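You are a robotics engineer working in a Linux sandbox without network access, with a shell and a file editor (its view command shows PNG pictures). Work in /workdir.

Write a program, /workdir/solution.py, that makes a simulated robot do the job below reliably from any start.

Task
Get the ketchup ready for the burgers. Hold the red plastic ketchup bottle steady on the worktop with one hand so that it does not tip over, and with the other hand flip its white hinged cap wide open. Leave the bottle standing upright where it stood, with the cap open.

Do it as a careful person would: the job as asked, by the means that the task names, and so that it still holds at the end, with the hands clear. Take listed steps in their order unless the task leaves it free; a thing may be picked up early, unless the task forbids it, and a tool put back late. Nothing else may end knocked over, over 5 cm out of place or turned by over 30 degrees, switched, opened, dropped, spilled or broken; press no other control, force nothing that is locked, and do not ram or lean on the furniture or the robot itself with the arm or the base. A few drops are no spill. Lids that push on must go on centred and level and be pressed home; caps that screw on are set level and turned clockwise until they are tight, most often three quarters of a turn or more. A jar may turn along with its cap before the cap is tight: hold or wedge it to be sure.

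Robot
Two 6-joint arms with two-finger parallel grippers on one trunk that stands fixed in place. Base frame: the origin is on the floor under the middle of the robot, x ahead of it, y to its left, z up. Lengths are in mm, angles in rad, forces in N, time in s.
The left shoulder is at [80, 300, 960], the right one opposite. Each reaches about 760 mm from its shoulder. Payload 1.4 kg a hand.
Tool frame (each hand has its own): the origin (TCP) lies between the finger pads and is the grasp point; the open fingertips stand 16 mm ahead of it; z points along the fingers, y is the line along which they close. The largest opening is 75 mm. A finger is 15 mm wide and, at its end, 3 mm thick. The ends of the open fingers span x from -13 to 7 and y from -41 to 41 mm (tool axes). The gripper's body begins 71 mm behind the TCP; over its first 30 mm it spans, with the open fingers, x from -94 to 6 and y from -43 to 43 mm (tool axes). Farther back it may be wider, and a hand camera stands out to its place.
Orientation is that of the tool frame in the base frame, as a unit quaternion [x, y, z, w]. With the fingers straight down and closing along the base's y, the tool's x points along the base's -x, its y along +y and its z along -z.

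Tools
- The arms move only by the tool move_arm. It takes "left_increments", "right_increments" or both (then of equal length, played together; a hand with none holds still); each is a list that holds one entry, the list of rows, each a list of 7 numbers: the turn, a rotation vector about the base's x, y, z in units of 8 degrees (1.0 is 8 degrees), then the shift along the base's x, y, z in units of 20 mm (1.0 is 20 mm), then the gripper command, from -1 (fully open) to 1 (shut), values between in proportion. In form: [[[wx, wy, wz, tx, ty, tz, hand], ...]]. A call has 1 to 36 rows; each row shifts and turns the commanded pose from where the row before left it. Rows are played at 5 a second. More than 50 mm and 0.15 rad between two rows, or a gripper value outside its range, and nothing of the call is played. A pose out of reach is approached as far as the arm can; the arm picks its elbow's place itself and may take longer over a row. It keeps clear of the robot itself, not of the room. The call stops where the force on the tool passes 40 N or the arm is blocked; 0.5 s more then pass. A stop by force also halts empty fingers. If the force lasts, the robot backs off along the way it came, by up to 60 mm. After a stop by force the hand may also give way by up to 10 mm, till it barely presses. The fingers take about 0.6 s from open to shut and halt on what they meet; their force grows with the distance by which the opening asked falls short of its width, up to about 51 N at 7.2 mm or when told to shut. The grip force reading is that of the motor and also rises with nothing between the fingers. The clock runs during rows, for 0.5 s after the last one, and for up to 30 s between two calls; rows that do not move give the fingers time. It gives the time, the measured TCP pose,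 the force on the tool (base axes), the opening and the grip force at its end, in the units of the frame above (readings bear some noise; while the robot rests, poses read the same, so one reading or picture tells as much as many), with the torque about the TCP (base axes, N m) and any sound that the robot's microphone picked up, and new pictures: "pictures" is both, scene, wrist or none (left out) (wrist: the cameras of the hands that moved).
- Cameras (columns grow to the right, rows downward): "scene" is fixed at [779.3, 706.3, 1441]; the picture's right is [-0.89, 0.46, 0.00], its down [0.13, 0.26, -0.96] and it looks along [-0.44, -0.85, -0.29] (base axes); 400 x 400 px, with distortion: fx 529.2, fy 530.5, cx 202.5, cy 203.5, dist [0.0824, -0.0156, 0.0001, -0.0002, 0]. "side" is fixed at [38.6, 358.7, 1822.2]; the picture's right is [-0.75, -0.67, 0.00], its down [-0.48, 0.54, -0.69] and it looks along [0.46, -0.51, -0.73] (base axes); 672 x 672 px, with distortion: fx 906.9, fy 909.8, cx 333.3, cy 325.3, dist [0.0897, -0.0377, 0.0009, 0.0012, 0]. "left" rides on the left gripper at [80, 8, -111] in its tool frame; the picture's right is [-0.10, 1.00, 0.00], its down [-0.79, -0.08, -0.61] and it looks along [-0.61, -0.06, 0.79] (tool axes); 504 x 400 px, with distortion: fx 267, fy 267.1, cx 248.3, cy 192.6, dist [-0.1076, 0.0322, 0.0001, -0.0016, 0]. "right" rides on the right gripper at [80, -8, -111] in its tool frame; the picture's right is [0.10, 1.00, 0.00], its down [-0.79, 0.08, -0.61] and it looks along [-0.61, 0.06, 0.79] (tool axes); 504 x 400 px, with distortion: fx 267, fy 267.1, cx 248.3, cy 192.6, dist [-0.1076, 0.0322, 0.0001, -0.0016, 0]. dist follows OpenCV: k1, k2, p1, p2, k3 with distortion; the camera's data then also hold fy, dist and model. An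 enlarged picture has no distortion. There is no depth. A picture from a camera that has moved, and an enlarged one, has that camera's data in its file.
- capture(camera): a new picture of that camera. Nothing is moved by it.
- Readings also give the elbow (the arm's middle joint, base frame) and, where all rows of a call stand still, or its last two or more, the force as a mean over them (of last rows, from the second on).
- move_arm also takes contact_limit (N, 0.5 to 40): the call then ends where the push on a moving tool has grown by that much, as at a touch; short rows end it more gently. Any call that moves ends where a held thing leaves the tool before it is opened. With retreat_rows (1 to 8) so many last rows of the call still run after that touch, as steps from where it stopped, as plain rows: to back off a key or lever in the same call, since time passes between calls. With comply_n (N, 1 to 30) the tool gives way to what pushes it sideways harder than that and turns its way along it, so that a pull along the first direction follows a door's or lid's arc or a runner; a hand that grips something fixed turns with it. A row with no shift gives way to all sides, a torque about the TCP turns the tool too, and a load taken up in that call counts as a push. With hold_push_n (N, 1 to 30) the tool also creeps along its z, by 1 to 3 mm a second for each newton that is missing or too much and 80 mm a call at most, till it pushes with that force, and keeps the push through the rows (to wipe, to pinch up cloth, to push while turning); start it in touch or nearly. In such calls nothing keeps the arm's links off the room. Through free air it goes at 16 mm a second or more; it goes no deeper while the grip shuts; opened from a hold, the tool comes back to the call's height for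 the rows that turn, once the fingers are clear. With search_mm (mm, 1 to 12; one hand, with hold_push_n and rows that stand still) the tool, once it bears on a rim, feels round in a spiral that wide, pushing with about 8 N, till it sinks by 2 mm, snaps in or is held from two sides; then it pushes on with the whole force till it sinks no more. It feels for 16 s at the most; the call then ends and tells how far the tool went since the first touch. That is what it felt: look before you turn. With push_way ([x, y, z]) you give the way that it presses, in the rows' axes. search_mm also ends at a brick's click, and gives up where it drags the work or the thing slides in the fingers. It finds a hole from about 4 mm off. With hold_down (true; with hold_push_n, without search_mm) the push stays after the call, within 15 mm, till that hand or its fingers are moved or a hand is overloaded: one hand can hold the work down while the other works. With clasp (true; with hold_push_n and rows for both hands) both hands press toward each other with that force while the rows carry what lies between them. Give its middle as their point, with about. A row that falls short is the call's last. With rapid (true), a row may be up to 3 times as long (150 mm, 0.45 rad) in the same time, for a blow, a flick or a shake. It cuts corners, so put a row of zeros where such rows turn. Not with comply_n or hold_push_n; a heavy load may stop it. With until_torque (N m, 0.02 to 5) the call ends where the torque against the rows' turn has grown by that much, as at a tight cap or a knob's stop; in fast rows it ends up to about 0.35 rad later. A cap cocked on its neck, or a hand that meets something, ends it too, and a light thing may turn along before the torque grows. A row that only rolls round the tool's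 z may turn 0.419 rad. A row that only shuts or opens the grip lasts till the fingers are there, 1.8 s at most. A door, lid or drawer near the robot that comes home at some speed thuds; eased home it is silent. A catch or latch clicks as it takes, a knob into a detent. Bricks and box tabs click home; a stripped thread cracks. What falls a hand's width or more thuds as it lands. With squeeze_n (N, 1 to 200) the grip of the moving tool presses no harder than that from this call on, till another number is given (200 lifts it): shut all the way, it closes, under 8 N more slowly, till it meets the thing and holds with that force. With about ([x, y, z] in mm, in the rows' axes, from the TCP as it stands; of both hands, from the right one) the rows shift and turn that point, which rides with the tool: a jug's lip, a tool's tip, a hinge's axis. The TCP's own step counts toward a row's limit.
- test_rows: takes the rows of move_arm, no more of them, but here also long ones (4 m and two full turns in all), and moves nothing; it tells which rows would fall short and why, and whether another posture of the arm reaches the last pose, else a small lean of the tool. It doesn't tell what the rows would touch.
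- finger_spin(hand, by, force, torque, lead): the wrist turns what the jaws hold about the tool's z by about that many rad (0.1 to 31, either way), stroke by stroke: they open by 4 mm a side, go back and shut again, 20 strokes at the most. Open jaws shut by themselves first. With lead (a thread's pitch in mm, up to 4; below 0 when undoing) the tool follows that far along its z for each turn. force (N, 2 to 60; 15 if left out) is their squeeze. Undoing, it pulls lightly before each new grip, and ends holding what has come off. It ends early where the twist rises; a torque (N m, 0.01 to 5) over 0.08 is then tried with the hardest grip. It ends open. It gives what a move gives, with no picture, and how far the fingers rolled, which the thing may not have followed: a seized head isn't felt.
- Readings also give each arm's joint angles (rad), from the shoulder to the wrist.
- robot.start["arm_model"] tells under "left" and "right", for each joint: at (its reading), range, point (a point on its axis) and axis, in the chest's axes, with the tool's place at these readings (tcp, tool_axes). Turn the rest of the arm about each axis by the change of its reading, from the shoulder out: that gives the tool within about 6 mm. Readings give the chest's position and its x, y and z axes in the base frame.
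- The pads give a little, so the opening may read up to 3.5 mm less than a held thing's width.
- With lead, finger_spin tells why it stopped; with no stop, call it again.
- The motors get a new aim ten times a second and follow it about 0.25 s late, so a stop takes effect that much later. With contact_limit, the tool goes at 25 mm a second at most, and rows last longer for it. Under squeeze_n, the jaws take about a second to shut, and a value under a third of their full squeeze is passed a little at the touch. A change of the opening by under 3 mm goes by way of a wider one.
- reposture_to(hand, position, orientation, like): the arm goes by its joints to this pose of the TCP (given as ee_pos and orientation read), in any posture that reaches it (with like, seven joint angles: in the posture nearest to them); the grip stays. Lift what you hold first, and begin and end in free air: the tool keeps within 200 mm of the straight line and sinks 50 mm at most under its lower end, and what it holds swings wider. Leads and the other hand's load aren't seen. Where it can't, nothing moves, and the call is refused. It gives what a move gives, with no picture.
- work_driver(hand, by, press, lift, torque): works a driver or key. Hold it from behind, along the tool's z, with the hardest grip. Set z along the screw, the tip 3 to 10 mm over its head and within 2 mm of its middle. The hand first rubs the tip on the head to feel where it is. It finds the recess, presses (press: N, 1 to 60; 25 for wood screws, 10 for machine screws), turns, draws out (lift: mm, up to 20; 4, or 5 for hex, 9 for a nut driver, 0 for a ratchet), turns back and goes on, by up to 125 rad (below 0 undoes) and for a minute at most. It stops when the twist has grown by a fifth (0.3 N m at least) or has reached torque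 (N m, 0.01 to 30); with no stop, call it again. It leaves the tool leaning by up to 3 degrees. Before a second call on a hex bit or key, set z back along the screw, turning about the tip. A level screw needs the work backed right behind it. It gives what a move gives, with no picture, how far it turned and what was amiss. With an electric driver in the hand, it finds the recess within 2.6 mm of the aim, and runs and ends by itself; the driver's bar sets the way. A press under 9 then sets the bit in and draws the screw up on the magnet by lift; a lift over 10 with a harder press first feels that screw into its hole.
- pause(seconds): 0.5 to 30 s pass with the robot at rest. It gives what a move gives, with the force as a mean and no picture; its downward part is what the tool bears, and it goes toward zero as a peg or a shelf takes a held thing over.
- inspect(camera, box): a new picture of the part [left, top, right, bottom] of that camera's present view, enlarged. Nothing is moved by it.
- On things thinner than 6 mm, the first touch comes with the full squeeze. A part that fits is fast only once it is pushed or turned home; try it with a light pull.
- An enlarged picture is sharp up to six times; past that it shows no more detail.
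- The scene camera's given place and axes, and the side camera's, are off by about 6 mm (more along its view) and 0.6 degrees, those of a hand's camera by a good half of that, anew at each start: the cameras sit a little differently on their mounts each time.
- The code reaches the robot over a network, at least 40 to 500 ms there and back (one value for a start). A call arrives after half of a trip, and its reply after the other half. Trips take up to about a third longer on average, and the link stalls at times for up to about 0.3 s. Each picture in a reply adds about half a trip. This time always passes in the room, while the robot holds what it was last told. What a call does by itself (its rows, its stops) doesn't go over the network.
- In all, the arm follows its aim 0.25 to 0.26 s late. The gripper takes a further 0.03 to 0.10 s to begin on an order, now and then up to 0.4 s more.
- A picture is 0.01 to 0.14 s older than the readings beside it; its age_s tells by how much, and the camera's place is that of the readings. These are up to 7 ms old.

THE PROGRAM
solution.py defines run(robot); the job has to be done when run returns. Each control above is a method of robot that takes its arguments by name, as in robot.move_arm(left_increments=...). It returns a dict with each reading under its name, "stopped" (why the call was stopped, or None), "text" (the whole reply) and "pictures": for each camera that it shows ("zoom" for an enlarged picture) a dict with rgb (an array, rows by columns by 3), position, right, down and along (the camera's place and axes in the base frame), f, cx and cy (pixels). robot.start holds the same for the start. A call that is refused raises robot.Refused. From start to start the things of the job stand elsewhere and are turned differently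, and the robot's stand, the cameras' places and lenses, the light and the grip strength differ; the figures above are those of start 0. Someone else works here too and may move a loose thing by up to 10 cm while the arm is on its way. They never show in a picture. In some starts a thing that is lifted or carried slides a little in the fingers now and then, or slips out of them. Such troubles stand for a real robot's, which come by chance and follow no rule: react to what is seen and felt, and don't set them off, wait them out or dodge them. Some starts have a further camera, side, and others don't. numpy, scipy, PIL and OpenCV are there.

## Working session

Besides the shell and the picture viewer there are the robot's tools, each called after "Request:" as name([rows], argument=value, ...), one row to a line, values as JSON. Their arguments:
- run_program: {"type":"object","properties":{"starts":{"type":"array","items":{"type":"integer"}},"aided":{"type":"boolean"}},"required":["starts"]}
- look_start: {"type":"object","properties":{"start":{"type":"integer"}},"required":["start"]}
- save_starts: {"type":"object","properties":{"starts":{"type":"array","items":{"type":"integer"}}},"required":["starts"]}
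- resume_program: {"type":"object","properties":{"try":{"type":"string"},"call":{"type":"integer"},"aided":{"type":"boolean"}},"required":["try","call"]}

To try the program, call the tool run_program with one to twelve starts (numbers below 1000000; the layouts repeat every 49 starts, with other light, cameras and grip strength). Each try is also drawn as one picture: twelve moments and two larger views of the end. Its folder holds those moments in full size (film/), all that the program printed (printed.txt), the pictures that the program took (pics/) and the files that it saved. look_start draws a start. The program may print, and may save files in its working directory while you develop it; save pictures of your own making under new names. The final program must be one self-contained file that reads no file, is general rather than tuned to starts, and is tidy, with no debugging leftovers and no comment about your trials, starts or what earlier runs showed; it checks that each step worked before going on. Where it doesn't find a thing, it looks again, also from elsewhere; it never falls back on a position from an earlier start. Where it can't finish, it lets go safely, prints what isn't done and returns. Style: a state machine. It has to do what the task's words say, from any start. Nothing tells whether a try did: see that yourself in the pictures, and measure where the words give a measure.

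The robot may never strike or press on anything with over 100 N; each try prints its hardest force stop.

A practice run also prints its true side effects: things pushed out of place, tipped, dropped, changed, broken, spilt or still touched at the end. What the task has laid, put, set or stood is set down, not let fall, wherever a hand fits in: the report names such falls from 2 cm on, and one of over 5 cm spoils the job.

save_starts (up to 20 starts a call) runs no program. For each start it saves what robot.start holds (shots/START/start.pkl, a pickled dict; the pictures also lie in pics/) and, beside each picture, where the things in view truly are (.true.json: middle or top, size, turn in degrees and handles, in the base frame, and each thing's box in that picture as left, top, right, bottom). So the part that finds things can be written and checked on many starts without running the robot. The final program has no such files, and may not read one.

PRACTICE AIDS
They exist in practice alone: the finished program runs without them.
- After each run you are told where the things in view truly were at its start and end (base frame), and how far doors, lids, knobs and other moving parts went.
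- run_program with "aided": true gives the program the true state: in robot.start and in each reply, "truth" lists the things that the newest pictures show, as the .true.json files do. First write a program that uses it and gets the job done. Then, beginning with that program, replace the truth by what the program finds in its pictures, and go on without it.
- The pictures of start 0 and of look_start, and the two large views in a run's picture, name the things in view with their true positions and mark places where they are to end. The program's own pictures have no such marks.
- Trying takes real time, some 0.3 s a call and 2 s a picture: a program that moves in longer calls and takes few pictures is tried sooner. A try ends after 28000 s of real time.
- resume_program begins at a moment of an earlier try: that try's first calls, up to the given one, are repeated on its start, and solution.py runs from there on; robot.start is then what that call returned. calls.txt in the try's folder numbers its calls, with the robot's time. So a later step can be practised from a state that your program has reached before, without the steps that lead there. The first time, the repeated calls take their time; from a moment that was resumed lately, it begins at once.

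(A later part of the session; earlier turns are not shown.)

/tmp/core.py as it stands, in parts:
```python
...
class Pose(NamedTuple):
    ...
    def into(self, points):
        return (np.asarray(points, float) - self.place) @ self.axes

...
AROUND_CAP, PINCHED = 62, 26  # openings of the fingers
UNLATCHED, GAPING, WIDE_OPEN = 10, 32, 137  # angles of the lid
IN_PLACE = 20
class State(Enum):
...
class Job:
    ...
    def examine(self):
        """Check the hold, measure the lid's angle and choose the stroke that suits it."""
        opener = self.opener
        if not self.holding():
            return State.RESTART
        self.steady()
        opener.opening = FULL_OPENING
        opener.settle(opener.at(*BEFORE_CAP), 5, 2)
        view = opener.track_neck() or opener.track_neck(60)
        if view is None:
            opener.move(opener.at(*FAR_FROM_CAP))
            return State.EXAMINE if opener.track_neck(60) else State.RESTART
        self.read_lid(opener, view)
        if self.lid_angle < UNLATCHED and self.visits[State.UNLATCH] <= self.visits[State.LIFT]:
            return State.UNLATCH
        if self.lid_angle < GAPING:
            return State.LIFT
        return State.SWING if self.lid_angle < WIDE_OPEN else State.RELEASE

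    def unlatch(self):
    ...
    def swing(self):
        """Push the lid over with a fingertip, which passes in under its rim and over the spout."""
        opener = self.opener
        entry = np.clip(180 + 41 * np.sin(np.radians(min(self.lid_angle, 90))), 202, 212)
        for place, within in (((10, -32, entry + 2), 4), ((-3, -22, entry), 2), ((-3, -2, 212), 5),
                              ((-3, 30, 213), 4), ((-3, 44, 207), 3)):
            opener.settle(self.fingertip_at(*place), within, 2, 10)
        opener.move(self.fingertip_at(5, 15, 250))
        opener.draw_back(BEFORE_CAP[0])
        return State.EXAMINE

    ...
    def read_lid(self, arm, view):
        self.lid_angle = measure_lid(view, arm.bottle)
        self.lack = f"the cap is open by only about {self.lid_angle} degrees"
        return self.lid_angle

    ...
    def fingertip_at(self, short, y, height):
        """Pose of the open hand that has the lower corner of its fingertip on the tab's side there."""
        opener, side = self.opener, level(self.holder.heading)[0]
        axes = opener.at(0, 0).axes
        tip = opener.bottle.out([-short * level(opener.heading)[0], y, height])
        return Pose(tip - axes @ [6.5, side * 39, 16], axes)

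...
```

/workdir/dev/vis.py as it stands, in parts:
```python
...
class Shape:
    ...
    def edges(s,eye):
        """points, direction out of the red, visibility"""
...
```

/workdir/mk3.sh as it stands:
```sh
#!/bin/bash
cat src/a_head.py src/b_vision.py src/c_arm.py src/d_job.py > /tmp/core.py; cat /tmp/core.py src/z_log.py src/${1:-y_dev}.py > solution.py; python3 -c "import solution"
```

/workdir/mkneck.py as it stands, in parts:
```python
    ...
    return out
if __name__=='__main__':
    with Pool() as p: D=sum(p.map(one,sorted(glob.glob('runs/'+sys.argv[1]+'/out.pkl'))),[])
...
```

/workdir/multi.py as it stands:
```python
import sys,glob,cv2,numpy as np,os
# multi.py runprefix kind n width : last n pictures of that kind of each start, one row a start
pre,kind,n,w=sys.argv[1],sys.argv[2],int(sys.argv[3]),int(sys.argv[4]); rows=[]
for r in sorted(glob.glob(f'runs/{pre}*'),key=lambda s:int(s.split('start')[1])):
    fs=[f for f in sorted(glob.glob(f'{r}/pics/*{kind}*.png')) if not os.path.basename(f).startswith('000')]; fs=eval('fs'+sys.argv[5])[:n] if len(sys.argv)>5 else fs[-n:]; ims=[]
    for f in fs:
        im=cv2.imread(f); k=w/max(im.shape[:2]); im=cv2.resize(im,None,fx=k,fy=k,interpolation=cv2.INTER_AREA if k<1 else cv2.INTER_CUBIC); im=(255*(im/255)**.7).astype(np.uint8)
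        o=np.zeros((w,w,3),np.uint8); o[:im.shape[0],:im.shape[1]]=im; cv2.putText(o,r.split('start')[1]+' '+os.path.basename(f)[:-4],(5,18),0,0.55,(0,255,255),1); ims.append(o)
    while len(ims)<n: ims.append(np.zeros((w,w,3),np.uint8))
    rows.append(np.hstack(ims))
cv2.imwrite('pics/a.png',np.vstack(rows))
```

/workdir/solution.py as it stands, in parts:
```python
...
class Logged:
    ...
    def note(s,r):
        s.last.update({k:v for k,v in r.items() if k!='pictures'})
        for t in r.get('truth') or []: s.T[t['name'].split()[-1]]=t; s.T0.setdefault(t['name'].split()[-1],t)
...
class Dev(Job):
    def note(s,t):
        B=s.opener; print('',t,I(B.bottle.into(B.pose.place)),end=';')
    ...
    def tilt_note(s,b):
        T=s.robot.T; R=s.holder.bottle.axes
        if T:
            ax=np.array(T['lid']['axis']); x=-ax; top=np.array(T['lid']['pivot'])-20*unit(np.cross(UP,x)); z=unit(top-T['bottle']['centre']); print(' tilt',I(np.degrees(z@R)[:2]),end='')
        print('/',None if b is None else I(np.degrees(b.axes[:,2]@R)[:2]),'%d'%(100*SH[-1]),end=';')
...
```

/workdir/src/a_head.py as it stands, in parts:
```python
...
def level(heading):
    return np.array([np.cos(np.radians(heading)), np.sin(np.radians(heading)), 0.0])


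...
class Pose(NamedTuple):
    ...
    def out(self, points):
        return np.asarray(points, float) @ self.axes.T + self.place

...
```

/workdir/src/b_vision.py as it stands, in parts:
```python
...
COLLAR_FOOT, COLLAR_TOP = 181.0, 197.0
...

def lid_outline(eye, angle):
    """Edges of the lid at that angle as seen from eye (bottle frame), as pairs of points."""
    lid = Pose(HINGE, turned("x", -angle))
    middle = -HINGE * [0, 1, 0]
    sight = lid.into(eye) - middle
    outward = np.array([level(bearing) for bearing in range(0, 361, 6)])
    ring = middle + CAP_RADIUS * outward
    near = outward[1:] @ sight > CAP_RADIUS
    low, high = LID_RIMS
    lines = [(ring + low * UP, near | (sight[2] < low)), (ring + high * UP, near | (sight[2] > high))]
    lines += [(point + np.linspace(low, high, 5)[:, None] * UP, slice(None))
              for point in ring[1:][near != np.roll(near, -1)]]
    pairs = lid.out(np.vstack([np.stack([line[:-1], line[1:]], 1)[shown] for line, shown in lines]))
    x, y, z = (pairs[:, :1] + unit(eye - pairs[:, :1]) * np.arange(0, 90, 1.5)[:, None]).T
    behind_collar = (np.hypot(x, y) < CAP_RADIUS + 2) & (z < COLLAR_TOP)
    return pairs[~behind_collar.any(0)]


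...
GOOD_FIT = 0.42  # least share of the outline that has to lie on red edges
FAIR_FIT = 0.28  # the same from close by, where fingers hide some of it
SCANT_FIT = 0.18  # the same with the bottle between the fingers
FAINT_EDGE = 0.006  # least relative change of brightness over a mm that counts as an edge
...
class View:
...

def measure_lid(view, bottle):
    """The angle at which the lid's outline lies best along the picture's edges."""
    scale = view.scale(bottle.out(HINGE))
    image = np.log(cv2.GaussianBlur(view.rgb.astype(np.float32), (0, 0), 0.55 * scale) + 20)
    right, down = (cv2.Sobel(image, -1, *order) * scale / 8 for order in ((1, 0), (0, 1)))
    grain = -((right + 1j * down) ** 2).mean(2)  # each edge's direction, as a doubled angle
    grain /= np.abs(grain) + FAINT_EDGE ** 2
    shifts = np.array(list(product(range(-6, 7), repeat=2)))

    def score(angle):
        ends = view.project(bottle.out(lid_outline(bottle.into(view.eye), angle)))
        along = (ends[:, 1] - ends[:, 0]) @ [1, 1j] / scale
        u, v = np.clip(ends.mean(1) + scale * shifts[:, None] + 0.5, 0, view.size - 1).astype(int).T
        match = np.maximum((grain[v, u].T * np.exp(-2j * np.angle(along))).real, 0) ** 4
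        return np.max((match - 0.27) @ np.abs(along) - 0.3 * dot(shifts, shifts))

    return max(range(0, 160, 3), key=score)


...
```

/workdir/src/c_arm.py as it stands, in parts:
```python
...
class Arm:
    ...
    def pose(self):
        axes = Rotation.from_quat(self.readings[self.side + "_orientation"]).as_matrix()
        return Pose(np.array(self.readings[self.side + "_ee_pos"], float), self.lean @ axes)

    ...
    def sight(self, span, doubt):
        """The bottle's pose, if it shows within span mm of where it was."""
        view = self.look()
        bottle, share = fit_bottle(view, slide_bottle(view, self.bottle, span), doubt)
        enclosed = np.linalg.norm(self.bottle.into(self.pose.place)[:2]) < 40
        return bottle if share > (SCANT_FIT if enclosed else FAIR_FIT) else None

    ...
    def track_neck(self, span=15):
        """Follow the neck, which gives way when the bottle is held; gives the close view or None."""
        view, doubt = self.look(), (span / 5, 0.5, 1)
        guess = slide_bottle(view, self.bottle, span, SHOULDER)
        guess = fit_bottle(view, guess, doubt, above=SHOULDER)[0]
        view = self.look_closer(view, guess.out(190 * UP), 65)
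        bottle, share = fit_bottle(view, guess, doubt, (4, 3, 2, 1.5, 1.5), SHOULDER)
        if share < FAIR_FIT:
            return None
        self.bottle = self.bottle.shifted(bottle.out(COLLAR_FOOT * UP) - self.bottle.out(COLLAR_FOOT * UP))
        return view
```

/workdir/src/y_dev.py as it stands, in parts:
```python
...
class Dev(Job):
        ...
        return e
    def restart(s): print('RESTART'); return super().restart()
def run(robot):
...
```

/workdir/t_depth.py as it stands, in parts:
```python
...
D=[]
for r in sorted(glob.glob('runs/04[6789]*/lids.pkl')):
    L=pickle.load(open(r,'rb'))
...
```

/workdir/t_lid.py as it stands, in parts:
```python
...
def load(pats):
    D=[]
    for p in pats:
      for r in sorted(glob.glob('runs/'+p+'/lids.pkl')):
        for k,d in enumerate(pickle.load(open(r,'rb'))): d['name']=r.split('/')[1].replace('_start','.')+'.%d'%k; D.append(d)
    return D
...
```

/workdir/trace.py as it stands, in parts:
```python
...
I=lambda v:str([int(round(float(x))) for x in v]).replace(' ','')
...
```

```bash
cd /workdir; python3 - <<'E'
p='src/b_vision.py'; s=open(p).read()
s=s.replace('''def lid_outline(eye, angle):
    """Edges of the lid at that angle as seen from eye (bottle frame), as pairs of points."""''','''def lid_outline(eye, angle, clear=0.0):
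    """Pairs of points along those edges of the lid that eye (bottle frame) sees clear of the collar."""''')
s=s.replace("(z < COLLAR_TOP)","(z < COLLAR_TOP + clear)")
s=s.replace("def score(angle):","def score(angle, clear):").replace("lid_outline(bottle.into(view.eye), angle)))","lid_outline(bottle.into(view.eye), angle, clear)))")
s=s.replace('''    return max(range(0, 160, 3), key=score)
''','''    # The collar's upper edge would pass for a shut lid's lower one, so it counts only in the end.
    rough = max(range(0, 160, 3), key=lambda angle: score(angle, 4))
    return max(range(max(rough - 9, 0), rough + 10, 3), key=lambda angle: score(angle, 0))
''')
open(p,'w').write(s)
p='src/c_arm.py'; s=open(p).read()
s=s.replace("(span / 5, 0.5, 1)","(span / 3, 3, 1)")
open(p,'w').write(s)
p='src/d_job.py'; s=open(p).read()
s=s.replace("UNLATCHED, GAPING, WIDE_OPEN = 10, 32, 137","UNLATCHED, GAPING, WIDE_OPEN, FULLY_OPEN = 11, 32, 132, 143")
s=s.replace('''        return State.SWING if self.lid_angle < WIDE_OPEN else State.RELEASE
''','''        enough = FULLY_OPEN if self.visits[State.SWING] < 3 else WIDE_OPEN
        return State.SWING if self.lid_angle < enough else State.RELEASE
''').replace("((-3, 44, 207), 3)","((-3, 48, 206), 4)")
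open(p,'w').write(s)
E
./mk3.sh; cat > t_lid3.py <<'E'
import sys,glob,pickle,time,numpy as np
from multiprocessing import Pool
src=open('/tmp/core.py').read()
D=[]
for p in sys.argv[1].split(','):
    for r in sorted(glob.glob('runs/'+p+'/lids.pkl')):
        for k,d in enumerate(pickle.load(open(r,'rb'))):
            d['name']=r.split('/')[1].replace('_start','.')+'.%d'%k
            if d['angle']>-.5: D.append(d)
A=np.arange(0,160,3)
def one(i): d=D[i]; return G['measure_lid'](G['View'](d['view']),G['Pose'](*d['bottle']))
for subs in eval(sys.argv[2]):
    s=src.replace('rough = max(range(0, 160, 3), key=lambda angle: score(angle, 4))','S=np.array([score(angle, 4) for angle in range(0,160,3)]); rough=3*int(S.argmax())').replace('return max(range(max(rough','return S,max(range(max(rough')
    for a,b in subs: assert a in s,a; s=s.replace(a,b)
    G={'__name__':'__main__x'}; sys.modules['__main__x']=sys.modules['__main__']; exec(s,G)
    with Pool() as p: S,e=zip(*p.map(one,range(len(D))))
    e=np.array(e); a=np.array([d['angle'] for d in D]); err=e-a
    mar=np.array([s[abs(A-x)<=15].max()-s[abs(A-x)>20].max() for s,x in zip(S,a)])
    print(subs,len(D),'shut',np.bincount(e[a<3]//3),'low',[(int(x),int(y)) for x,y in zip(a,e) if 3<=x<20],'wide',np.percentile(e[a>149],[0,5,50,100]),'bad',[(D[i]['name'],int(a[i]),int(e[i])) for i in np.nonzero(abs(err)>11)[0]],'margin',[(D[i]['name'],int(a[i]),int(mar[i])) for i in np.argsort(mar)[:6]])
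E
python3 t_lid3.py '04[456789]*' '[[],[("match - 0.27","match - 0.33")],[("range(-6, 7)","range(-8, 9)"),("0.3 * dot(shifts","0.15 * dot(shifts")]]'
```

```text
[] 248 shut [53 27  1  1] low [(18, 15), (14, 18)] wide [144.   146.55 150.   156.  ] bad [('044.28.0', 53, 39)] margin [('048.24.0', 0, 4), ('047.35.0', 0, 6), ('048.5.0', 0, 8), ('049.18.3', 108, 9), ('046.4.10', 150, 9), ('049.18.2', 108, 10)]
[('match - 0.27', 'match - 0.33')] 248 shut [56 24  1  1] low [(18, 15), (14, 18)] wide [144.   146.55 150.   156.  ] bad [('044.28.0', 53, 39)] margin [('048.24.0', 0, 4), ('047.35.0', 0, 5), ('049.18.3', 108, 8), ('048.5.0', 0, 9), ('049.18.2', 108, 10), ('046.4.10', 150, 10)]
[('range(-6, 7)', 'range(-8, 9)'), ('0.3 * dot(shifts', '0.15 * dot(shifts')] 248 shut [46 33  3] low [(18, 15), (14, 18)] wide [144.   146.55 150.   153.  ] bad [('044.28.0', 53, 42)] margin [('046.4.10', 150, 4), ('049.18.1', 62, 5), ('048.24.0', 0, 5), ('048.5.0', 0, 7), ('047.35.0', 0, 8), ('046.4.9', 75, 10)]
```

```bash
cd /workdir; cat >> t_lid3.py <<'E'
    S=np.array(S); w=S[:,A>=132].max(1); print('wide score when wide',np.sort(w[a>135])[:8].round(),'when shut',np.sort(w[a<3])[-8:].round(),'shut minus wide',np.sort((S[:,A<10].max(1)-w)[a<3])[:5].round(),'wide minus shut',np.sort((w-S[:,A<10].max(1))[a>135])[:5].round())
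    print([(D[i]['name'],int(A[A>20][S[i][A>20].argmax()])) for i in np.argsort(mar)[:12] if a[i]<3])
E
python3 t_lid3.py '04[456789]*' '[[]]' | tail -2; python3 - <<'E'
import pickle,cv2,numpy as np
ims=[]
for s in (20,18,21):
    L=pickle.load(open(f'runs/049_start{s}/out.pkl','rb'))
    g=next(i for i,(n,kw,r) in enumerate(L) if kw.get('squeeze_n')==25); side='right' if 'right_increments' in L[g][1] else 'left'
    k=next(i for i in range(g,len(L)) if L[i][0]=='capture' and L[i][1]['camera']==side)
    ims.append(L[k][2]['pictures'][side]['rgb'][::-1,::-1,::-1])
cv2.imwrite('pics/a.png',np.hstack(ims))
E
```

```text
wide score when wide [ 6. 14. 20. 21. 21. 22. 23. 23.] when shut [-7. -5. -4. -2.  6.  8.  9. 12.] shut minus wide [ 4.  6. 16. 19. 23.] wide minus shut [13. 22. 25. 28. 29.]
[('048.24.0', 159), ('047.35.0', 159), ('048.5.0', 21), ('049.17.0', 24), ('049.21.1', 24), ('049.21.0', 21)]
```

View /workdir/pics/a.png

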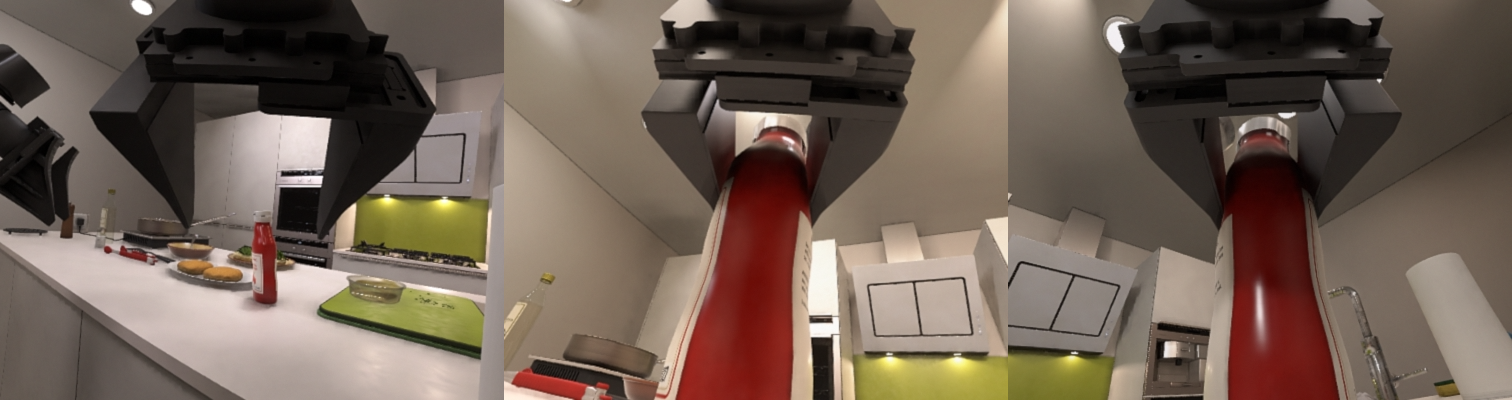

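```bash
cd /workdir; python3 - <<'E'
p='src/b_vision.py'; s=open(p).read()
s=s.replace('''def measure_lid(view, bottle):
    """The angle at which the lid's outline lies best along the picture's edges."""''','''def measure_lid(view, bottle, likely=(0, 150)):
    """The angle at which the lid's outline lies best along the picture's edges.

    Angles outside the likely range need more evidence.
    """''')
s=s.replace('''    rough = max(range(0, 160, 3), key=lambda angle: score(angle, 4))
''','''    rough = max(range(0, 151, 3), key=lambda angle: score(angle, 4) + 10 * (likely[0] <= angle <= likely[1]))
''')
s=s.replace('''FAIR_FIT = 0.28  # the same from close by, where fingers hide some of it
''','''FAIR_FIT = 0.28  # the same for the neck, which the grip bends
''')
open(p,'w').write(s)
p='src/c_arm.py'; s=open(p).read()
s=s.replace("SCANT_FIT if enclosed else FAIR_FIT","SCANT_FIT if enclosed else GOOD_FIT")
open(p,'w').write(s)
p='src/d_job.py'; s=open(p).read()
s=s.replace('''        self.lid_angle = measure_lid(view, arm.bottle)
''','''        likely = (0, 120) if self.lid_angle < GAPING else (GAPING, 150)
        self.lid_angle = measure_lid(view, arm.bottle, likely)
''')
open(p,'w').write(s)
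E
cat > mkfinal.sh <<'E'
#!/bin/bash
cat src/a_head.py src/b_vision.py src/c_arm.py src/d_job.py > /tmp/core.py; grep -v 'self.note(\|self.tilt_note(' /tmp/core.py > solution.py; python3 -c "import solution"
E
chmod +x mkfinal.sh; ./mkfinal.sh; wc solution.py; awk 'length>100{print FNR": "length}' solution.py | tr '\n' ' '; python3 -m pyflakes solution.py 2>&1 | head; grep -n "learn_mount" -A14 solution.py | head -20
```

```text
  923  4865 40421 solution.py
132: 101 169: 104 177: 102 377: 109 573: 101 581: 107 725: 103 797: 103 854: 103 881: 103 
python3.13: No module named pyflakes
495:    def learn_mount(self, view):
496-        """Place the camera so that the fingertips show where they are."""
497-        pose, total, moment = self.pose, np.zeros((3, 3)), np.zeros(3)
498-        for side in (-1, 1):
499-            tip = pose.out([6.1, side * (self.width / 2 + 1.95), 16])
500-            ray = fingertip_ray(view, tip)
501-            across = np.eye(3) - np.outer(ray, ray)
502-            total += across
503-            moment += across @ (tip - view.eye)
504-        shift = np.linalg.lstsq(total, moment, rcond=None)[0] @ pose.axes
505-        if np.linalg.norm(shift) < 15:
506-            self.mount = self.mount + shift
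507-
508-    def learn_lean(self, bottle):
509-        """The bottle stands upright, so the tilt that it shows is the hand's own."""
--
656:            arm.learn_mount(arm.corrected(self.robot.start["pictures"][arm.side]))
657-            place, axes = arm.pose
658-            outward = heading_of(place - arm.base)
659-            rise = max(arm.base[2] + 40 - place[2], 0)
```

Request:
run_program(starts=[1003,1006,1007,1008,1010,1012,1013,1016,1019,1020,1026,1027])

```text
start 1003: the program ran to its end; ended at 109 s after 100 calls; force stops 0; side effects: none; picture: runs/050_start1003/film.png
truly, at the start (base frame, mm): tomato ketchup bottle middle [520.0, 55.0, 1008.0], turned 1.0 degrees; tomato ketchup bottle flip lid middle [520.0, 55.0, 1110.0], turned to -0.0 degrees (shut 0.0, open 150.0); kitchen roll middle [478.0, -417.0, 1025.0], turned -60.0 degrees; dish brush middle [450.0, -625.0, 930.0], turned -78.0 degrees; bun top middle [731.0, 282.0, 931.0]; serving platter middle [732.0, 225.0, 920.0], turned -90.0 degrees; tongs middle [668.0, 566.0, 925.0], turned 92.0 degrees; bun top middle [731.0, 169.0, 931.0]
truly, at the end (base frame, mm): tomato ketchup bottle middle [529.0, 63.0, 1010.0]; tomato ketchup bottle flip lid middle [529.0, 101.0, 1117.0], turned to 139.6 degrees (shut 0.0, open 150.0); kitchen roll middle [478.0, -417.0, 1025.0], turned -60.0 degrees
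truly, parts that move: tomato ketchup bottle flip lid turns from 0 (shut) to 150 (open) degrees: -0 at the start, -0 to 139.6 on the way, 139.6 at the end
Done: the bottle stands in its place, its cap open by about 141 degrees.

start 1006: the program ran to its end; ended at 99 s after 84 calls; force stops 1, the hardest at 40 N; side effects: none; picture: runs/050_start1006/film.png
truly, at the start (base frame, mm): tomato ketchup bottle middle [561.0, 55.0, 1008.0], turned -53.0 degrees; tomato ketchup bottle flip lid middle [561.0, 55.0, 1110.0], turned to -0.0 degrees (shut 0.0, open 150.0); kitchen roll middle [478.0, -417.0, 1025.0], turned -60.0 degrees; dish brush middle [450.0, -625.0, 930.0], turned -78.0 degrees; bun top middle [731.0, 282.0, 931.0]; serving platter middle [732.0, 225.0, 920.0], turned -90.0 degrees; tongs middle [668.0, 566.0, 925.0], turned 92.0 degrees; bun top middle [731.0, 169.0, 931.0]
truly, at the end (base frame, mm): tomato ketchup bottle middle [562.0, 51.0, 1010.0]; tomato ketchup bottle flip lid middle [595.0, 74.0, 1113.0], turned to 150.0 degrees (shut 0.0, open 150.0); kitchen roll middle [478.0, -417.0, 1025.0], turned -60.0 degrees
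truly, parts that move: tomato ketchup bottle flip lid turns from 0 (shut) to 150 (open) degrees: -0 at the start, -0 to 150 on the way, 150 at the end
Done: the bottle stands in its place, its cap open by about 150 degrees.

start 1007: the program ran to its end; ended at 97 s after 96 calls; force stops 1, the hardest at 40 N; side effects: none; picture: runs/050_start1007/film.png
truly, at the start (base frame, mm): tomato ketchup bottle middle [494.0, -28.0, 1008.0], turned -10.0 degrees; tomato ketchup bottle flip lid middle [494.0, -28.0, 1110.0], turned to -0.0 degrees (shut 0.0, open 150.0); kitchen roll middle [478.0, -417.0, 1025.0], turned -60.0 degrees; dish brush middle [450.0, -625.0, 930.0], turned -78.0 degrees; bun top middle [731.0, 282.0, 931.0]; serving platter middle [732.0, 225.0, 920.0], turned -90.0 degrees; tongs middle [668.0, 566.0, 925.0], turned 92.0 degrees; bun top middle [731.0, 169.0, 931.0]
truly, at the end (base frame, mm): tomato ketchup bottle middle [496.0, -25.0, 1010.0]; tomato ketchup bottle flip lid middle [502.0, 14.0, 1113.0], turned to 150.0 degrees (shut 0.0, open 150.0); kitchen roll middle [478.0, -417.0, 1025.0], turned -60.0 degrees
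truly, parts that move: tomato ketchup bottle flip lid turns from 0 (shut) to 150 (open) degrees: -0 at the start, -0 to 150 on the way, 150 at the end
Done: the bottle stands in its place, its cap open by about 150 degrees.

start 1008: the program ran to its end; ended at 96 s after 86 calls; force stops 1, the hardest at 40 N; side effects: none; picture: runs/050_start1008/film.png
truly, at the start (base frame, mm): tomato ketchup bottle middle [497.0, -63.0, 1008.0], turned 114.0 degrees; tomato ketchup bottle flip lid middle [497.0, -63.0, 1110.0], turned to -0.0 degrees (shut 0.0, open 150.0); kitchen roll middle [478.0, -417.0, 1025.0], turned -60.0 degrees; dish brush middle [450.0, -625.0, 930.0], turned -78.0 degrees; bun top middle [731.0, 282.0, 931.0]; serving platter middle [732.0, 225.0, 920.0], turned -90.0 degrees; bun top middle [731.0, 169.0, 931.0]
truly, at the end (base frame, mm): tomato ketchup bottle middle [493.0, -56.0, 1010.0]; tomato ketchup bottle flip lid middle [456.0, -70.0, 1113.0], turned to 150.0 degrees (shut 0.0, open 150.0); kitchen roll middle [478.0, -417.0, 1025.0], turned -60.0 degrees
truly, parts that move: tomato ketchup bottle flip lid turns from 0 (shut) to 150 (open) degrees: -0 at the start, -0 to 150 on the way, 150 at the end
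Done: the bottle stands in its place, its cap open by about 150 degrees.

start 1010: the program ran to its end; ended at 115 s after 82 calls; force stops 1, the hardest at 40 N; side effects: none; picture: runs/050_start1010/film.png
truly, at the start (base frame, mm): tomato ketchup bottle middle [519.0, 96.0, 1008.0], turned 44.0 degrees; tomato ketchup bottle flip lid middle [519.0, 96.0, 1110.0], turned to -0.0 degrees (shut 0.0, open 150.0); kitchen roll middle [478.0, -417.0, 1025.0], turned -60.0 degrees; bun top middle [731.0, 282.0, 931.0]; serving platter middle [732.0, 225.0, 920.0], turned -90.0 degrees; tongs middle [668.0, 566.0, 925.0], turned 92.0 degrees; bun top middle [731.0, 169.0, 931.0]
truly, at the end (base frame, mm): tomato ketchup bottle middle [507.0, 100.0, 1010.0]; tomato ketchup bottle flip lid middle [478.0, 127.0, 1113.0], turned to 150.0 degrees (shut 0.0, open 150.0); kitchen roll middle [478.0, -417.0, 1025.0], turned -60.0 degrees
truly, parts that move: tomato ketchup bottle flip lid turns from 0 (shut) to 150 (open) degrees: -0 at the start, -0 to 150 on the way, 150 at the end
Done: the bottle stands in its place, its cap open by about 150 degrees.

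start 1012: the program ran to its end; ended at 94 s after 90 calls; force stops 0; side effects: none; picture: runs/050_start1012/film.png
truly, at the start (base frame, mm): tomato ketchup bottle middle [573.0, 62.0, 1008.0], turned 85.0 degrees; tomato ketchup bottle flip lid middle [573.0, 62.0, 1110.0], turned to -0.0 degrees (shut 0.0, open 150.0); kitchen roll middle [528.0, -417.0, 1025.0], turned -60.0 degrees; dish brush middle [500.0, -625.0, 930.0], turned -78.0 degrees
truly, at the end (base frame, mm): tomato ketchup bottle middle [572.0, 52.0, 1010.0]; tomato ketchup bottle flip lid middle [533.0, 52.0, 1113.0], turned to 150.0 degrees (shut 0.0, open 150.0); kitchen roll middle [528.0, -417.0, 1025.0], turned -60.0 degrees
truly, parts that move: tomato ketchup bottle flip lid turns from 0 (shut) to 150 (open) degrees: -0 at the start, -0 to 150 on the way, 150 at the end
Done: the bottle stands in its place, its cap open by about 150 degrees.

start 1013: the program ran to its end; ended at 134 s after 107 calls; force stops 0; side effects: none; picture: runs/050_start1013/film.png
truly, at the start (base frame, mm): tomato ketchup bottle middle [561.0, 7.0, 1008.0], turned -129.0 degrees; tomato ketchup bottle flip lid middle [561.0, 7.0, 1110.0], turned to -0.0 degrees (shut 0.0, open 150.0); kitchen roll middle [478.0, -417.0, 1025.0], turned -60.0 degrees; dish brush middle [450.0, -625.0, 930.0], turned -78.0 degrees; bun top middle [731.0, 282.0, 931.0]; serving platter middle [732.0, 225.0, 920.0], turned -90.0 degrees; tongs middle [668.0, 566.0, 925.0], turned 92.0 degrees; bun top middle [731.0, 169.0, 931.0]
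truly, at the end (base frame, mm): tomato ketchup bottle middle [557.0, 6.0, 1010.0]; tomato ketchup bottle flip lid middle [587.0, -20.0, 1113.0], turned to 150.0 degrees (shut 0.0, open 150.0); kitchen roll middle [478.0, -417.0, 1025.0], turned -60.0 degrees
truly, parts that move: tomato ketchup bottle flip lid turns from 0 (shut) to 150 (open) degrees: -0 at the start, -0 to 150 on the way, 150 at the end
Done: the bottle stands in its place, its cap open by about 150 degrees.

start 1016: the program ran to its end; ended at 134 s after 119 calls; force stops 1, the hardest at 48 N; side effects: none; picture: runs/050_start1016/film.png
truly, at the start (base frame, mm): tomato ketchup bottle middle [456.0, -41.0, 1008.0], turned -50.0 degrees; tomato ketchup bottle flip lid middle [456.0, -41.0, 1110.0], turned to -0.0 degrees (shut 0.0, open 150.0); kitchen roll middle [478.0, -417.0, 1025.0], turned -60.0 degrees; dish brush middle [450.0, -625.0, 930.0], turned -78.0 degrees; bun top middle [731.0, 282.0, 931.0]; serving platter middle [732.0, 225.0, 920.0], turned -90.0 degrees; tongs middle [668.0, 566.0, 925.0], turned 92.0 degrees; bun top middle [731.0, 169.0, 931.0]
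truly, at the end (base frame, mm): tomato ketchup bottle middle [461.0, -35.0, 1010.0]; tomato ketchup bottle flip lid middle [488.0, -6.0, 1113.0], turned to 150.0 degrees (shut 0.0, open 150.0); kitchen roll middle [478.0, -417.0, 1025.0], turned -60.0 degrees
truly, parts that move: tomato ketchup bottle flip lid turns from 0 (shut) to 150 (open) degrees: -0 at the start, -0 to 150 on the way, 150 at the end
Done: the bottle stands in its place, its cap open by about 150 degrees.

start 1019: the program ran to its end; ended at 98 s after 97 calls; force stops 0; side effects: none; picture: runs/050_start1019/film.png
truly, at the start (base frame, mm): tomato ketchup bottle middle [467.0, 58.0, 1008.0], turned -172.0 degrees; tomato ketchup bottle flip lid middle [467.0, 58.0, 1110.0], turned to -0.0 degrees (shut 0.0, open 150.0); kitchen roll middle [478.0, -417.0, 1025.0], turned -60.0 degrees; dish brush middle [450.0, -625.0, 930.0], turned -78.0 degrees; bun top middle [731.0, 282.0, 931.0]; serving platter middle [732.0, 225.0, 920.0], turned -90.0 degrees; tongs middle [668.0, 566.0, 925.0], turned 92.0 degrees; bun top middle [731.0, 169.0, 931.0]
truly, at the end (base frame, mm): tomato ketchup bottle middle [470.0, 49.0, 1010.0]; tomato ketchup bottle flip lid middle [474.0, 10.0, 1113.0], turned to 150.0 degrees (shut 0.0, open 150.0); kitchen roll middle [478.0, -417.0, 1025.0], turned -60.0 degrees
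truly, parts that move: tomato ketchup bottle flip lid turns from 0 (shut) to 150 (open) degrees: -0 at the start, -0 to 150 on the way, 150 at the end
Done: the bottle stands in its place, its cap open by about 150 degrees.

start 1020: the program ran to its end; ended at 101 s after 98 calls; force stops 0; side effects: none; picture: runs/050_start1020/film.png
truly, at the start (base frame, mm): tomato ketchup bottle middle [542.0, 142.0, 1008.0], turned -114.0 degrees; tomato ketchup bottle flip lid middle [542.0, 142.0, 1110.0], turned to -0.0 degrees (shut 0.0, open 150.0); kitchen roll middle [528.0, -417.0, 1025.0], turned -60.0 degrees; dish brush middle [500.0, -625.0, 930.0], turned -78.0 degrees
truly, at the end (base frame, mm): tomato ketchup bottle middle [539.0, 142.0, 1010.0]; tomato ketchup bottle flip lid middle [576.0, 127.0, 1113.0], turned to 150.0 degrees (shut 0.0, open 150.0); kitchen roll middle [528.0, -417.0, 1025.0], turned -60.0 degrees
truly, parts that move: tomato ketchup bottle flip lid turns from 0 (shut) to 150 (open) degrees: -0 at the start, -0 to 150 on the way, 150 at the end
Done: the bottle stands in its place, its cap open by about 147 degrees.

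start 1026: the program ran to its end; ended at 124 s after 83 calls; force stops 1, the hardest at 40 N; side effects: none; picture: runs/050_start1026/film.png
truly, at the start (base frame, mm): tomato ketchup bottle middle [599.0, 156.0, 1008.0], turned -146.0 degrees; tomato ketchup bottle flip lid middle [599.0, 156.0, 1110.0], turned to -0.0 degrees (shut 0.0, open 150.0); kitchen roll middle [528.0, -417.0, 1025.0], turned -60.0 degrees; dish brush middle [500.0, -625.0, 930.0], turned -78.0 degrees
truly, at the end (base frame, mm): tomato ketchup bottle middle [607.0, 147.0, 1010.0]; tomato ketchup bottle flip lid middle [626.0, 112.0, 1113.0], turned to 150.0 degrees (shut 0.0, open 150.0); kitchen roll middle [528.0, -417.0, 1025.0], turned -60.0 degrees
truly, parts that move: tomato ketchup bottle flip lid turns from 0 (shut) to 150 (open) degrees: -0 at the start, -0.6 to 150 on the way, 150 at the end
Done: the bottle stands in its place, its cap open by about 150 degrees.

start 1027: the program ran to its end; ended at 109 s after 97 calls; force stops 1, the hardest at 40 N; side effects: none; picture: runs/050_start1027/film.png
truly, at the start (base frame, mm): tomato ketchup bottle middle [627.0, -54.0, 1008.0], turned -126.0 degrees; tomato ketchup bottle flip lid middle [627.0, -54.0, 1110.0], turned to -0.0 degrees (shut 0.0, open 150.0); kitchen roll middle [528.0, -417.0, 1025.0], turned -60.0 degrees; dish brush middle [500.0, -625.0, 930.0], turned -78.0 degrees
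truly, at the end (base frame, mm): tomato ketchup bottle middle [623.0, -59.0, 1010.0]; tomato ketchup bottle flip lid middle [653.0, -84.0, 1113.0], turned to 149.7 degrees (shut 0.0, open 150.0); kitchen roll middle [528.0, -417.0, 1025.0], turned -60.0 degrees
truly, parts that move: tomato ketchup bottle flip lid turns from 0 (shut) to 150 (open) degrees: -0 at the start, -0 to 149.7 on the way, 149.7 at the end
Done: the bottle stands in its place, its cap open by about 150 degrees.
```

View /workdir/runs/050_start1003/film.png

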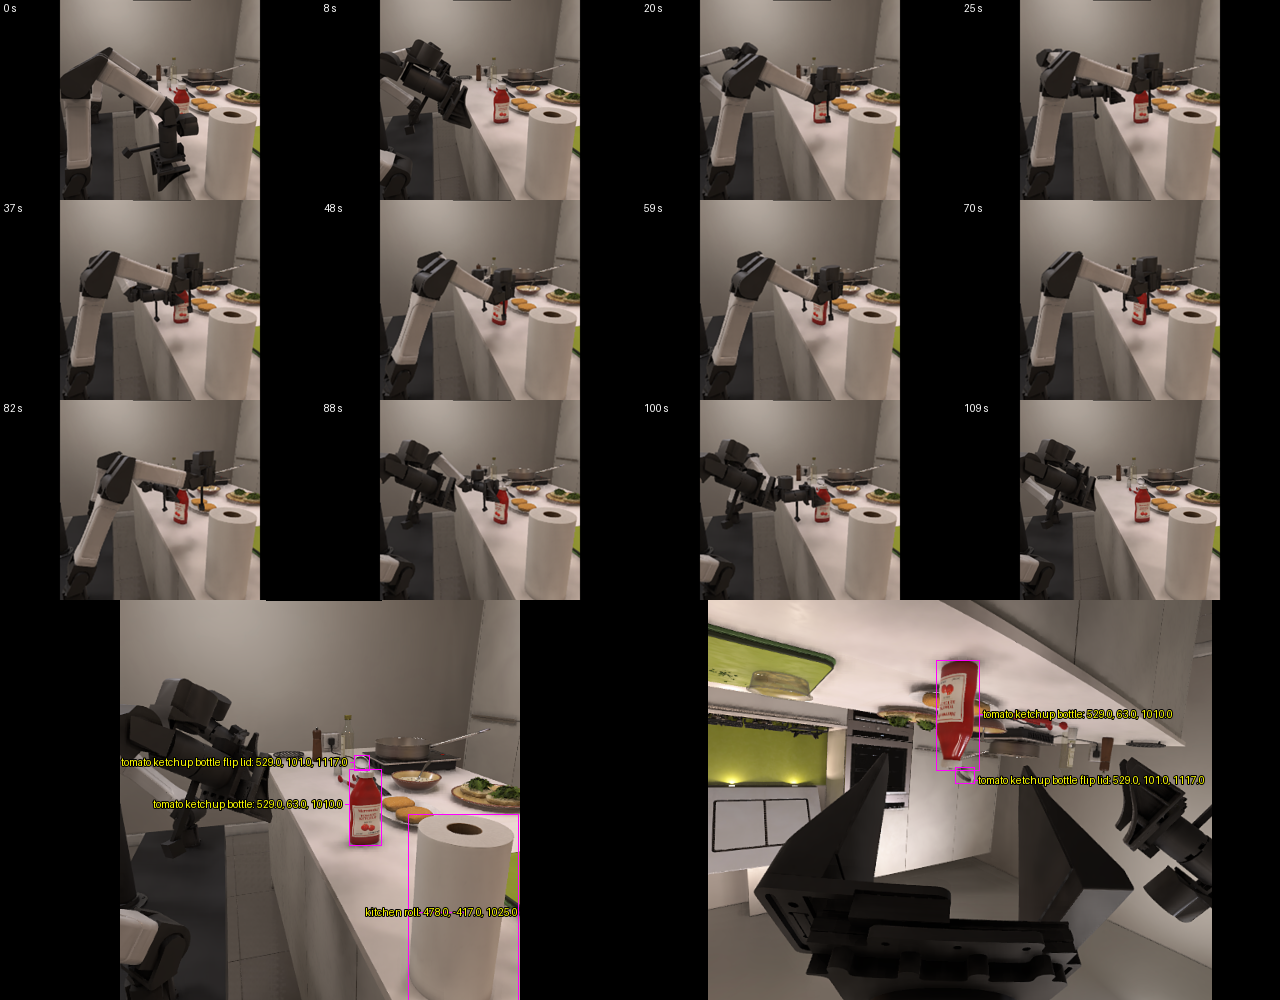

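```bash
cd /workdir; cp solution.py dev/solution_v1.py; python3 multi.py 050_start100 zoom 7 220 '[2:]'; sed -n 30,75p runs/050_start1003/calls.txt | cut -c1-150
```

```text
30 33.8 s move_arm
31 36.6 s move_arm
32 40.0 s move_arm
33 41.1 s move_arm
34 42.1 s move_arm
35 43.3 s move_arm
36 44.2 s move_arm
37 44.3 s capture
38 44.5 s inspect
39 45.9 s move_arm
40 46.0 s capture
41 46.2 s inspect
42 47.5 s move_arm
43 48.4 s move_arm
44 49.2 s move_arm
45 50.7 s move_arm
46 51.5 s move_arm
47 52.4 s move_arm
48 54.0 s move_arm
49 55.0 s move_arm
50 56.4 s move_arm
51 57.2 s move_arm
52 57.3 s capture
53 57.5 s inspect
54 59.1 s move_arm
55 59.9 s move_arm
56 60.0 s capture
57 60.3 s inspect
58 61.4 s move_arm
59 62.2 s move_arm
60 63.0 s move_arm
61 64.3 s move_arm
62 65.3 s move_arm
63 66.5 s move_arm
64 67.9 s move_arm
65 68.8 s move_arm
66 70.2 s move_arm
67 70.3 s capture
68 70.6 s inspect
69 72.2 s move_arm
70 73.1 s move_arm
71 74.1 s move_arm
72 75.0 s move_arm
73 76.2 s move_arm
74 77.6 s move_arm
75 78.6 s move_arm
```

View /workdir/pics/a.png

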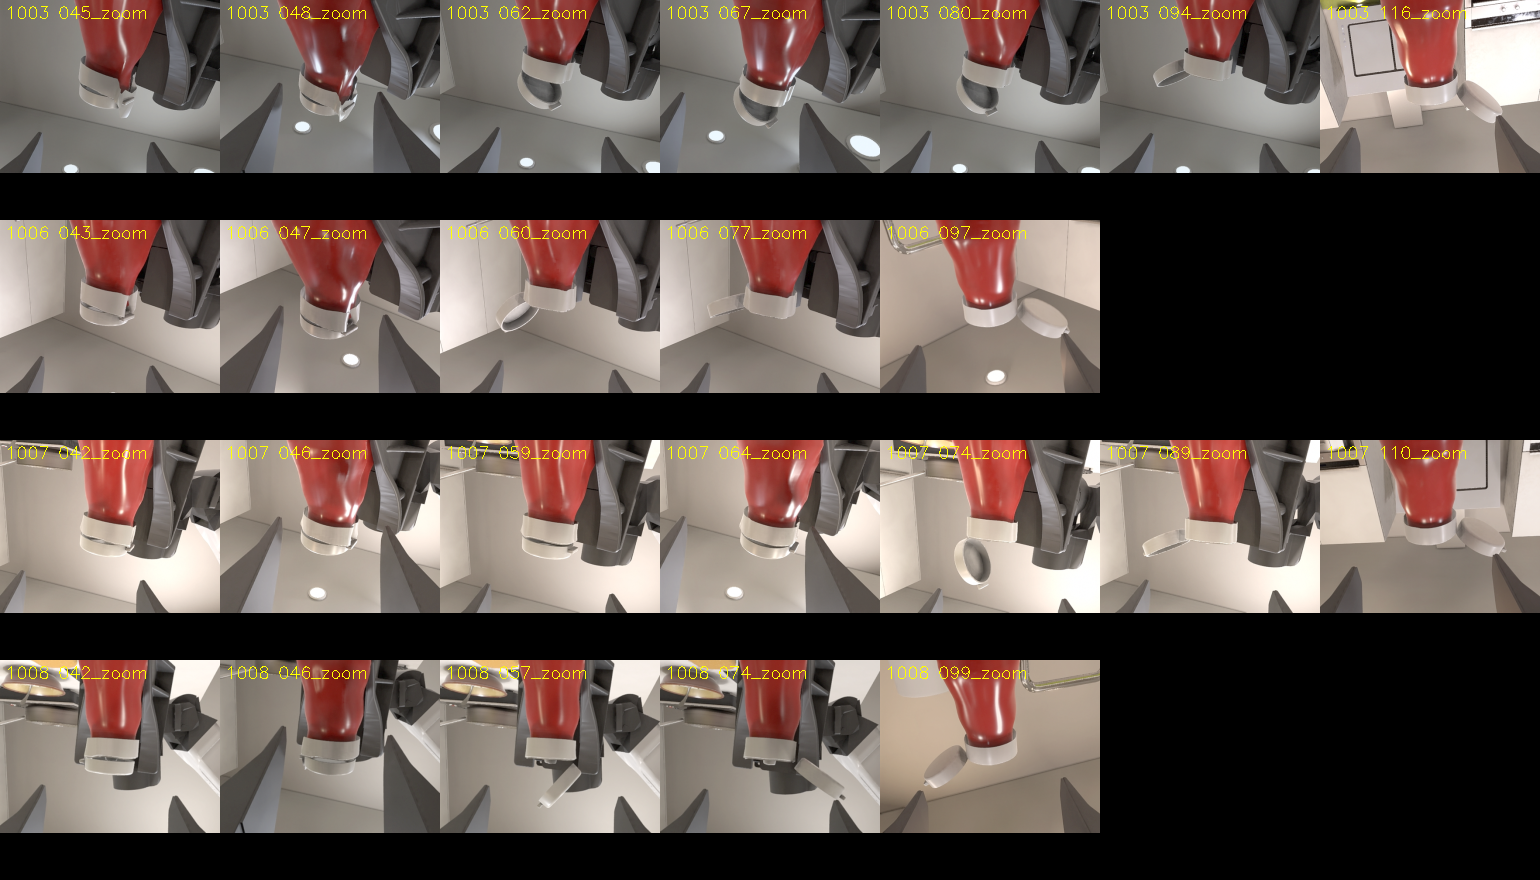

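```bash
cd /workdir; python3 trace.py 049_start10 left 112 140; python3 - <<'E'
p='src/y_dev.py'; s=open(p).read()
s=s.replace('''    def restart(s)''','''    def fingertip_at(s,*p):
        if p[2]==250:
            B=s.opener; print('tip',I(B.bottle.into(B.pose.out([6.5,level(s.holder.heading)[0]*39,16]))),I(s.holder.bottle.into(s.holder.pose.place)),end='')
        return super().fingertip_at(*p)
    def restart(s)''')
open(p,'w').write(s)
E
```

```text
112    truth [442.0, -111.0, 1009.0] [465.0, -122.0, 1104.0] 242 0.0 0.9 1108.0
114 l 1 [0,0,0] [2,-13,-6] -> [434,-88,1118] [-86,-3,6] w75 F [-6,4,-1] 
115 l 1 [0,0,0] [0,-1,-1] -> [434,-89,1117] [-86,-3,6] w75 F [-4,4,-1] 
116    truth [443.0, -111.0, 1010.0] [466.0, -123.0, 1105.0] 241 0.0 36.9 1112.0
116 l 2 [0,0,0] [5,-2,28] -> [439,-91,1144] [-86,-3,6] w75 F [-7,5,-4] 
117    truth [446.0, -113.0, 1009.0] [471.0, -128.0, 1104.0] 240 0.01 53.7 1109.0
117 l 3 [0,0,0] [22,-10,21] -> [459,-103,1165] [-86,-3,6] w75 F [-4,2,-1] 
118 l 4 [0,0,0] [-4,56,0] -> [460,-52,1161] [-86,-3,6] w75 F [4,-3,1] 
119 l 4 [0,0,0] [-48,1,0] -> [412,-48,1160] [-86,-3,6] w75 F [6,-2,3] 
122 l 4 [0,0,0] [22,-32,-2] -> [430,-78,1164] [-86,-4,7] w75 F [-7,6,-3] 
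123 l 1 [1,1,0] [4,-2,-6] -> [434,-79,1156] [-86,-3,6] w75 F [-4,4,-1] 
124 l 2 [0,0,0] [5,-15,-1] -> [440,-94,1157] [-86,-3,6] w75 F [-6,5,-3] 
125 l 2 [0,0,0] [17,-8,-2] -> [456,-103,1156] [-86,-3,6] w75 F [-7,5,-4] 
126    truth [446.0, -113.0, 1009.0] [472.0, -127.0, 1104.0] 240 0.0 105.7 1109.0
126 l 4 [0,0,0] [30,-13,0] -> [485,-118,1156] [-86,-3,6] w75 F [-7,3,-2] 
127    truth [446.0, -113.0, 1009.0] [471.0, -128.0, 1104.0] 240 0.01 141.8 1109.0
127 l 2 [0,0,0] [13,-5,-5] -> [497,-124,1153] [-86,-3,6] w75 F [-10,6,-3] 
128 l 2 [0,0,0] [-22,20,40] -> [481,-107,1183] [-85,-3,6] w75 F [-1,1,-1] 
129 l 4 [0,0,0] [-4,56,0] -> [477,-50,1182] [-85,-3,5] w75 F [5,-3,3] 
130 l 5 [0,-1,0] [-60,-5,-24] -> [418,-53,1160] [-86,-3,6] w75 F [3,0,-1] 
133 l 2 [0,0,0] [-1,18,0] -> [415,-37,1161] [-85,-3,6] w75 F [4,-3,-1] 
134 l 10 [33,14,35] [-215,174,-71] -> [199,138,1098] [-49,31,6] w75 F [-2,-3,2] 
135    truth [453.0, -115.0, 1009.0] [459.0, -138.0, 1105.0] 200 0.03 142.5 1108.0
136    truth [449.0, -115.0, 1009.0] [455.0, -140.0, 1104.0] 199 0.03 142.5 1108.0
138    truth [444.0, -112.0, 1009.0] [448.0, -137.0, 1105.0] 199 0.05 142.5 1109.0
140    truth [439.0, -108.0, 1008.0] [444.0, -132.0, 1104.0] 200 0.03 142.5 1108.0
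```

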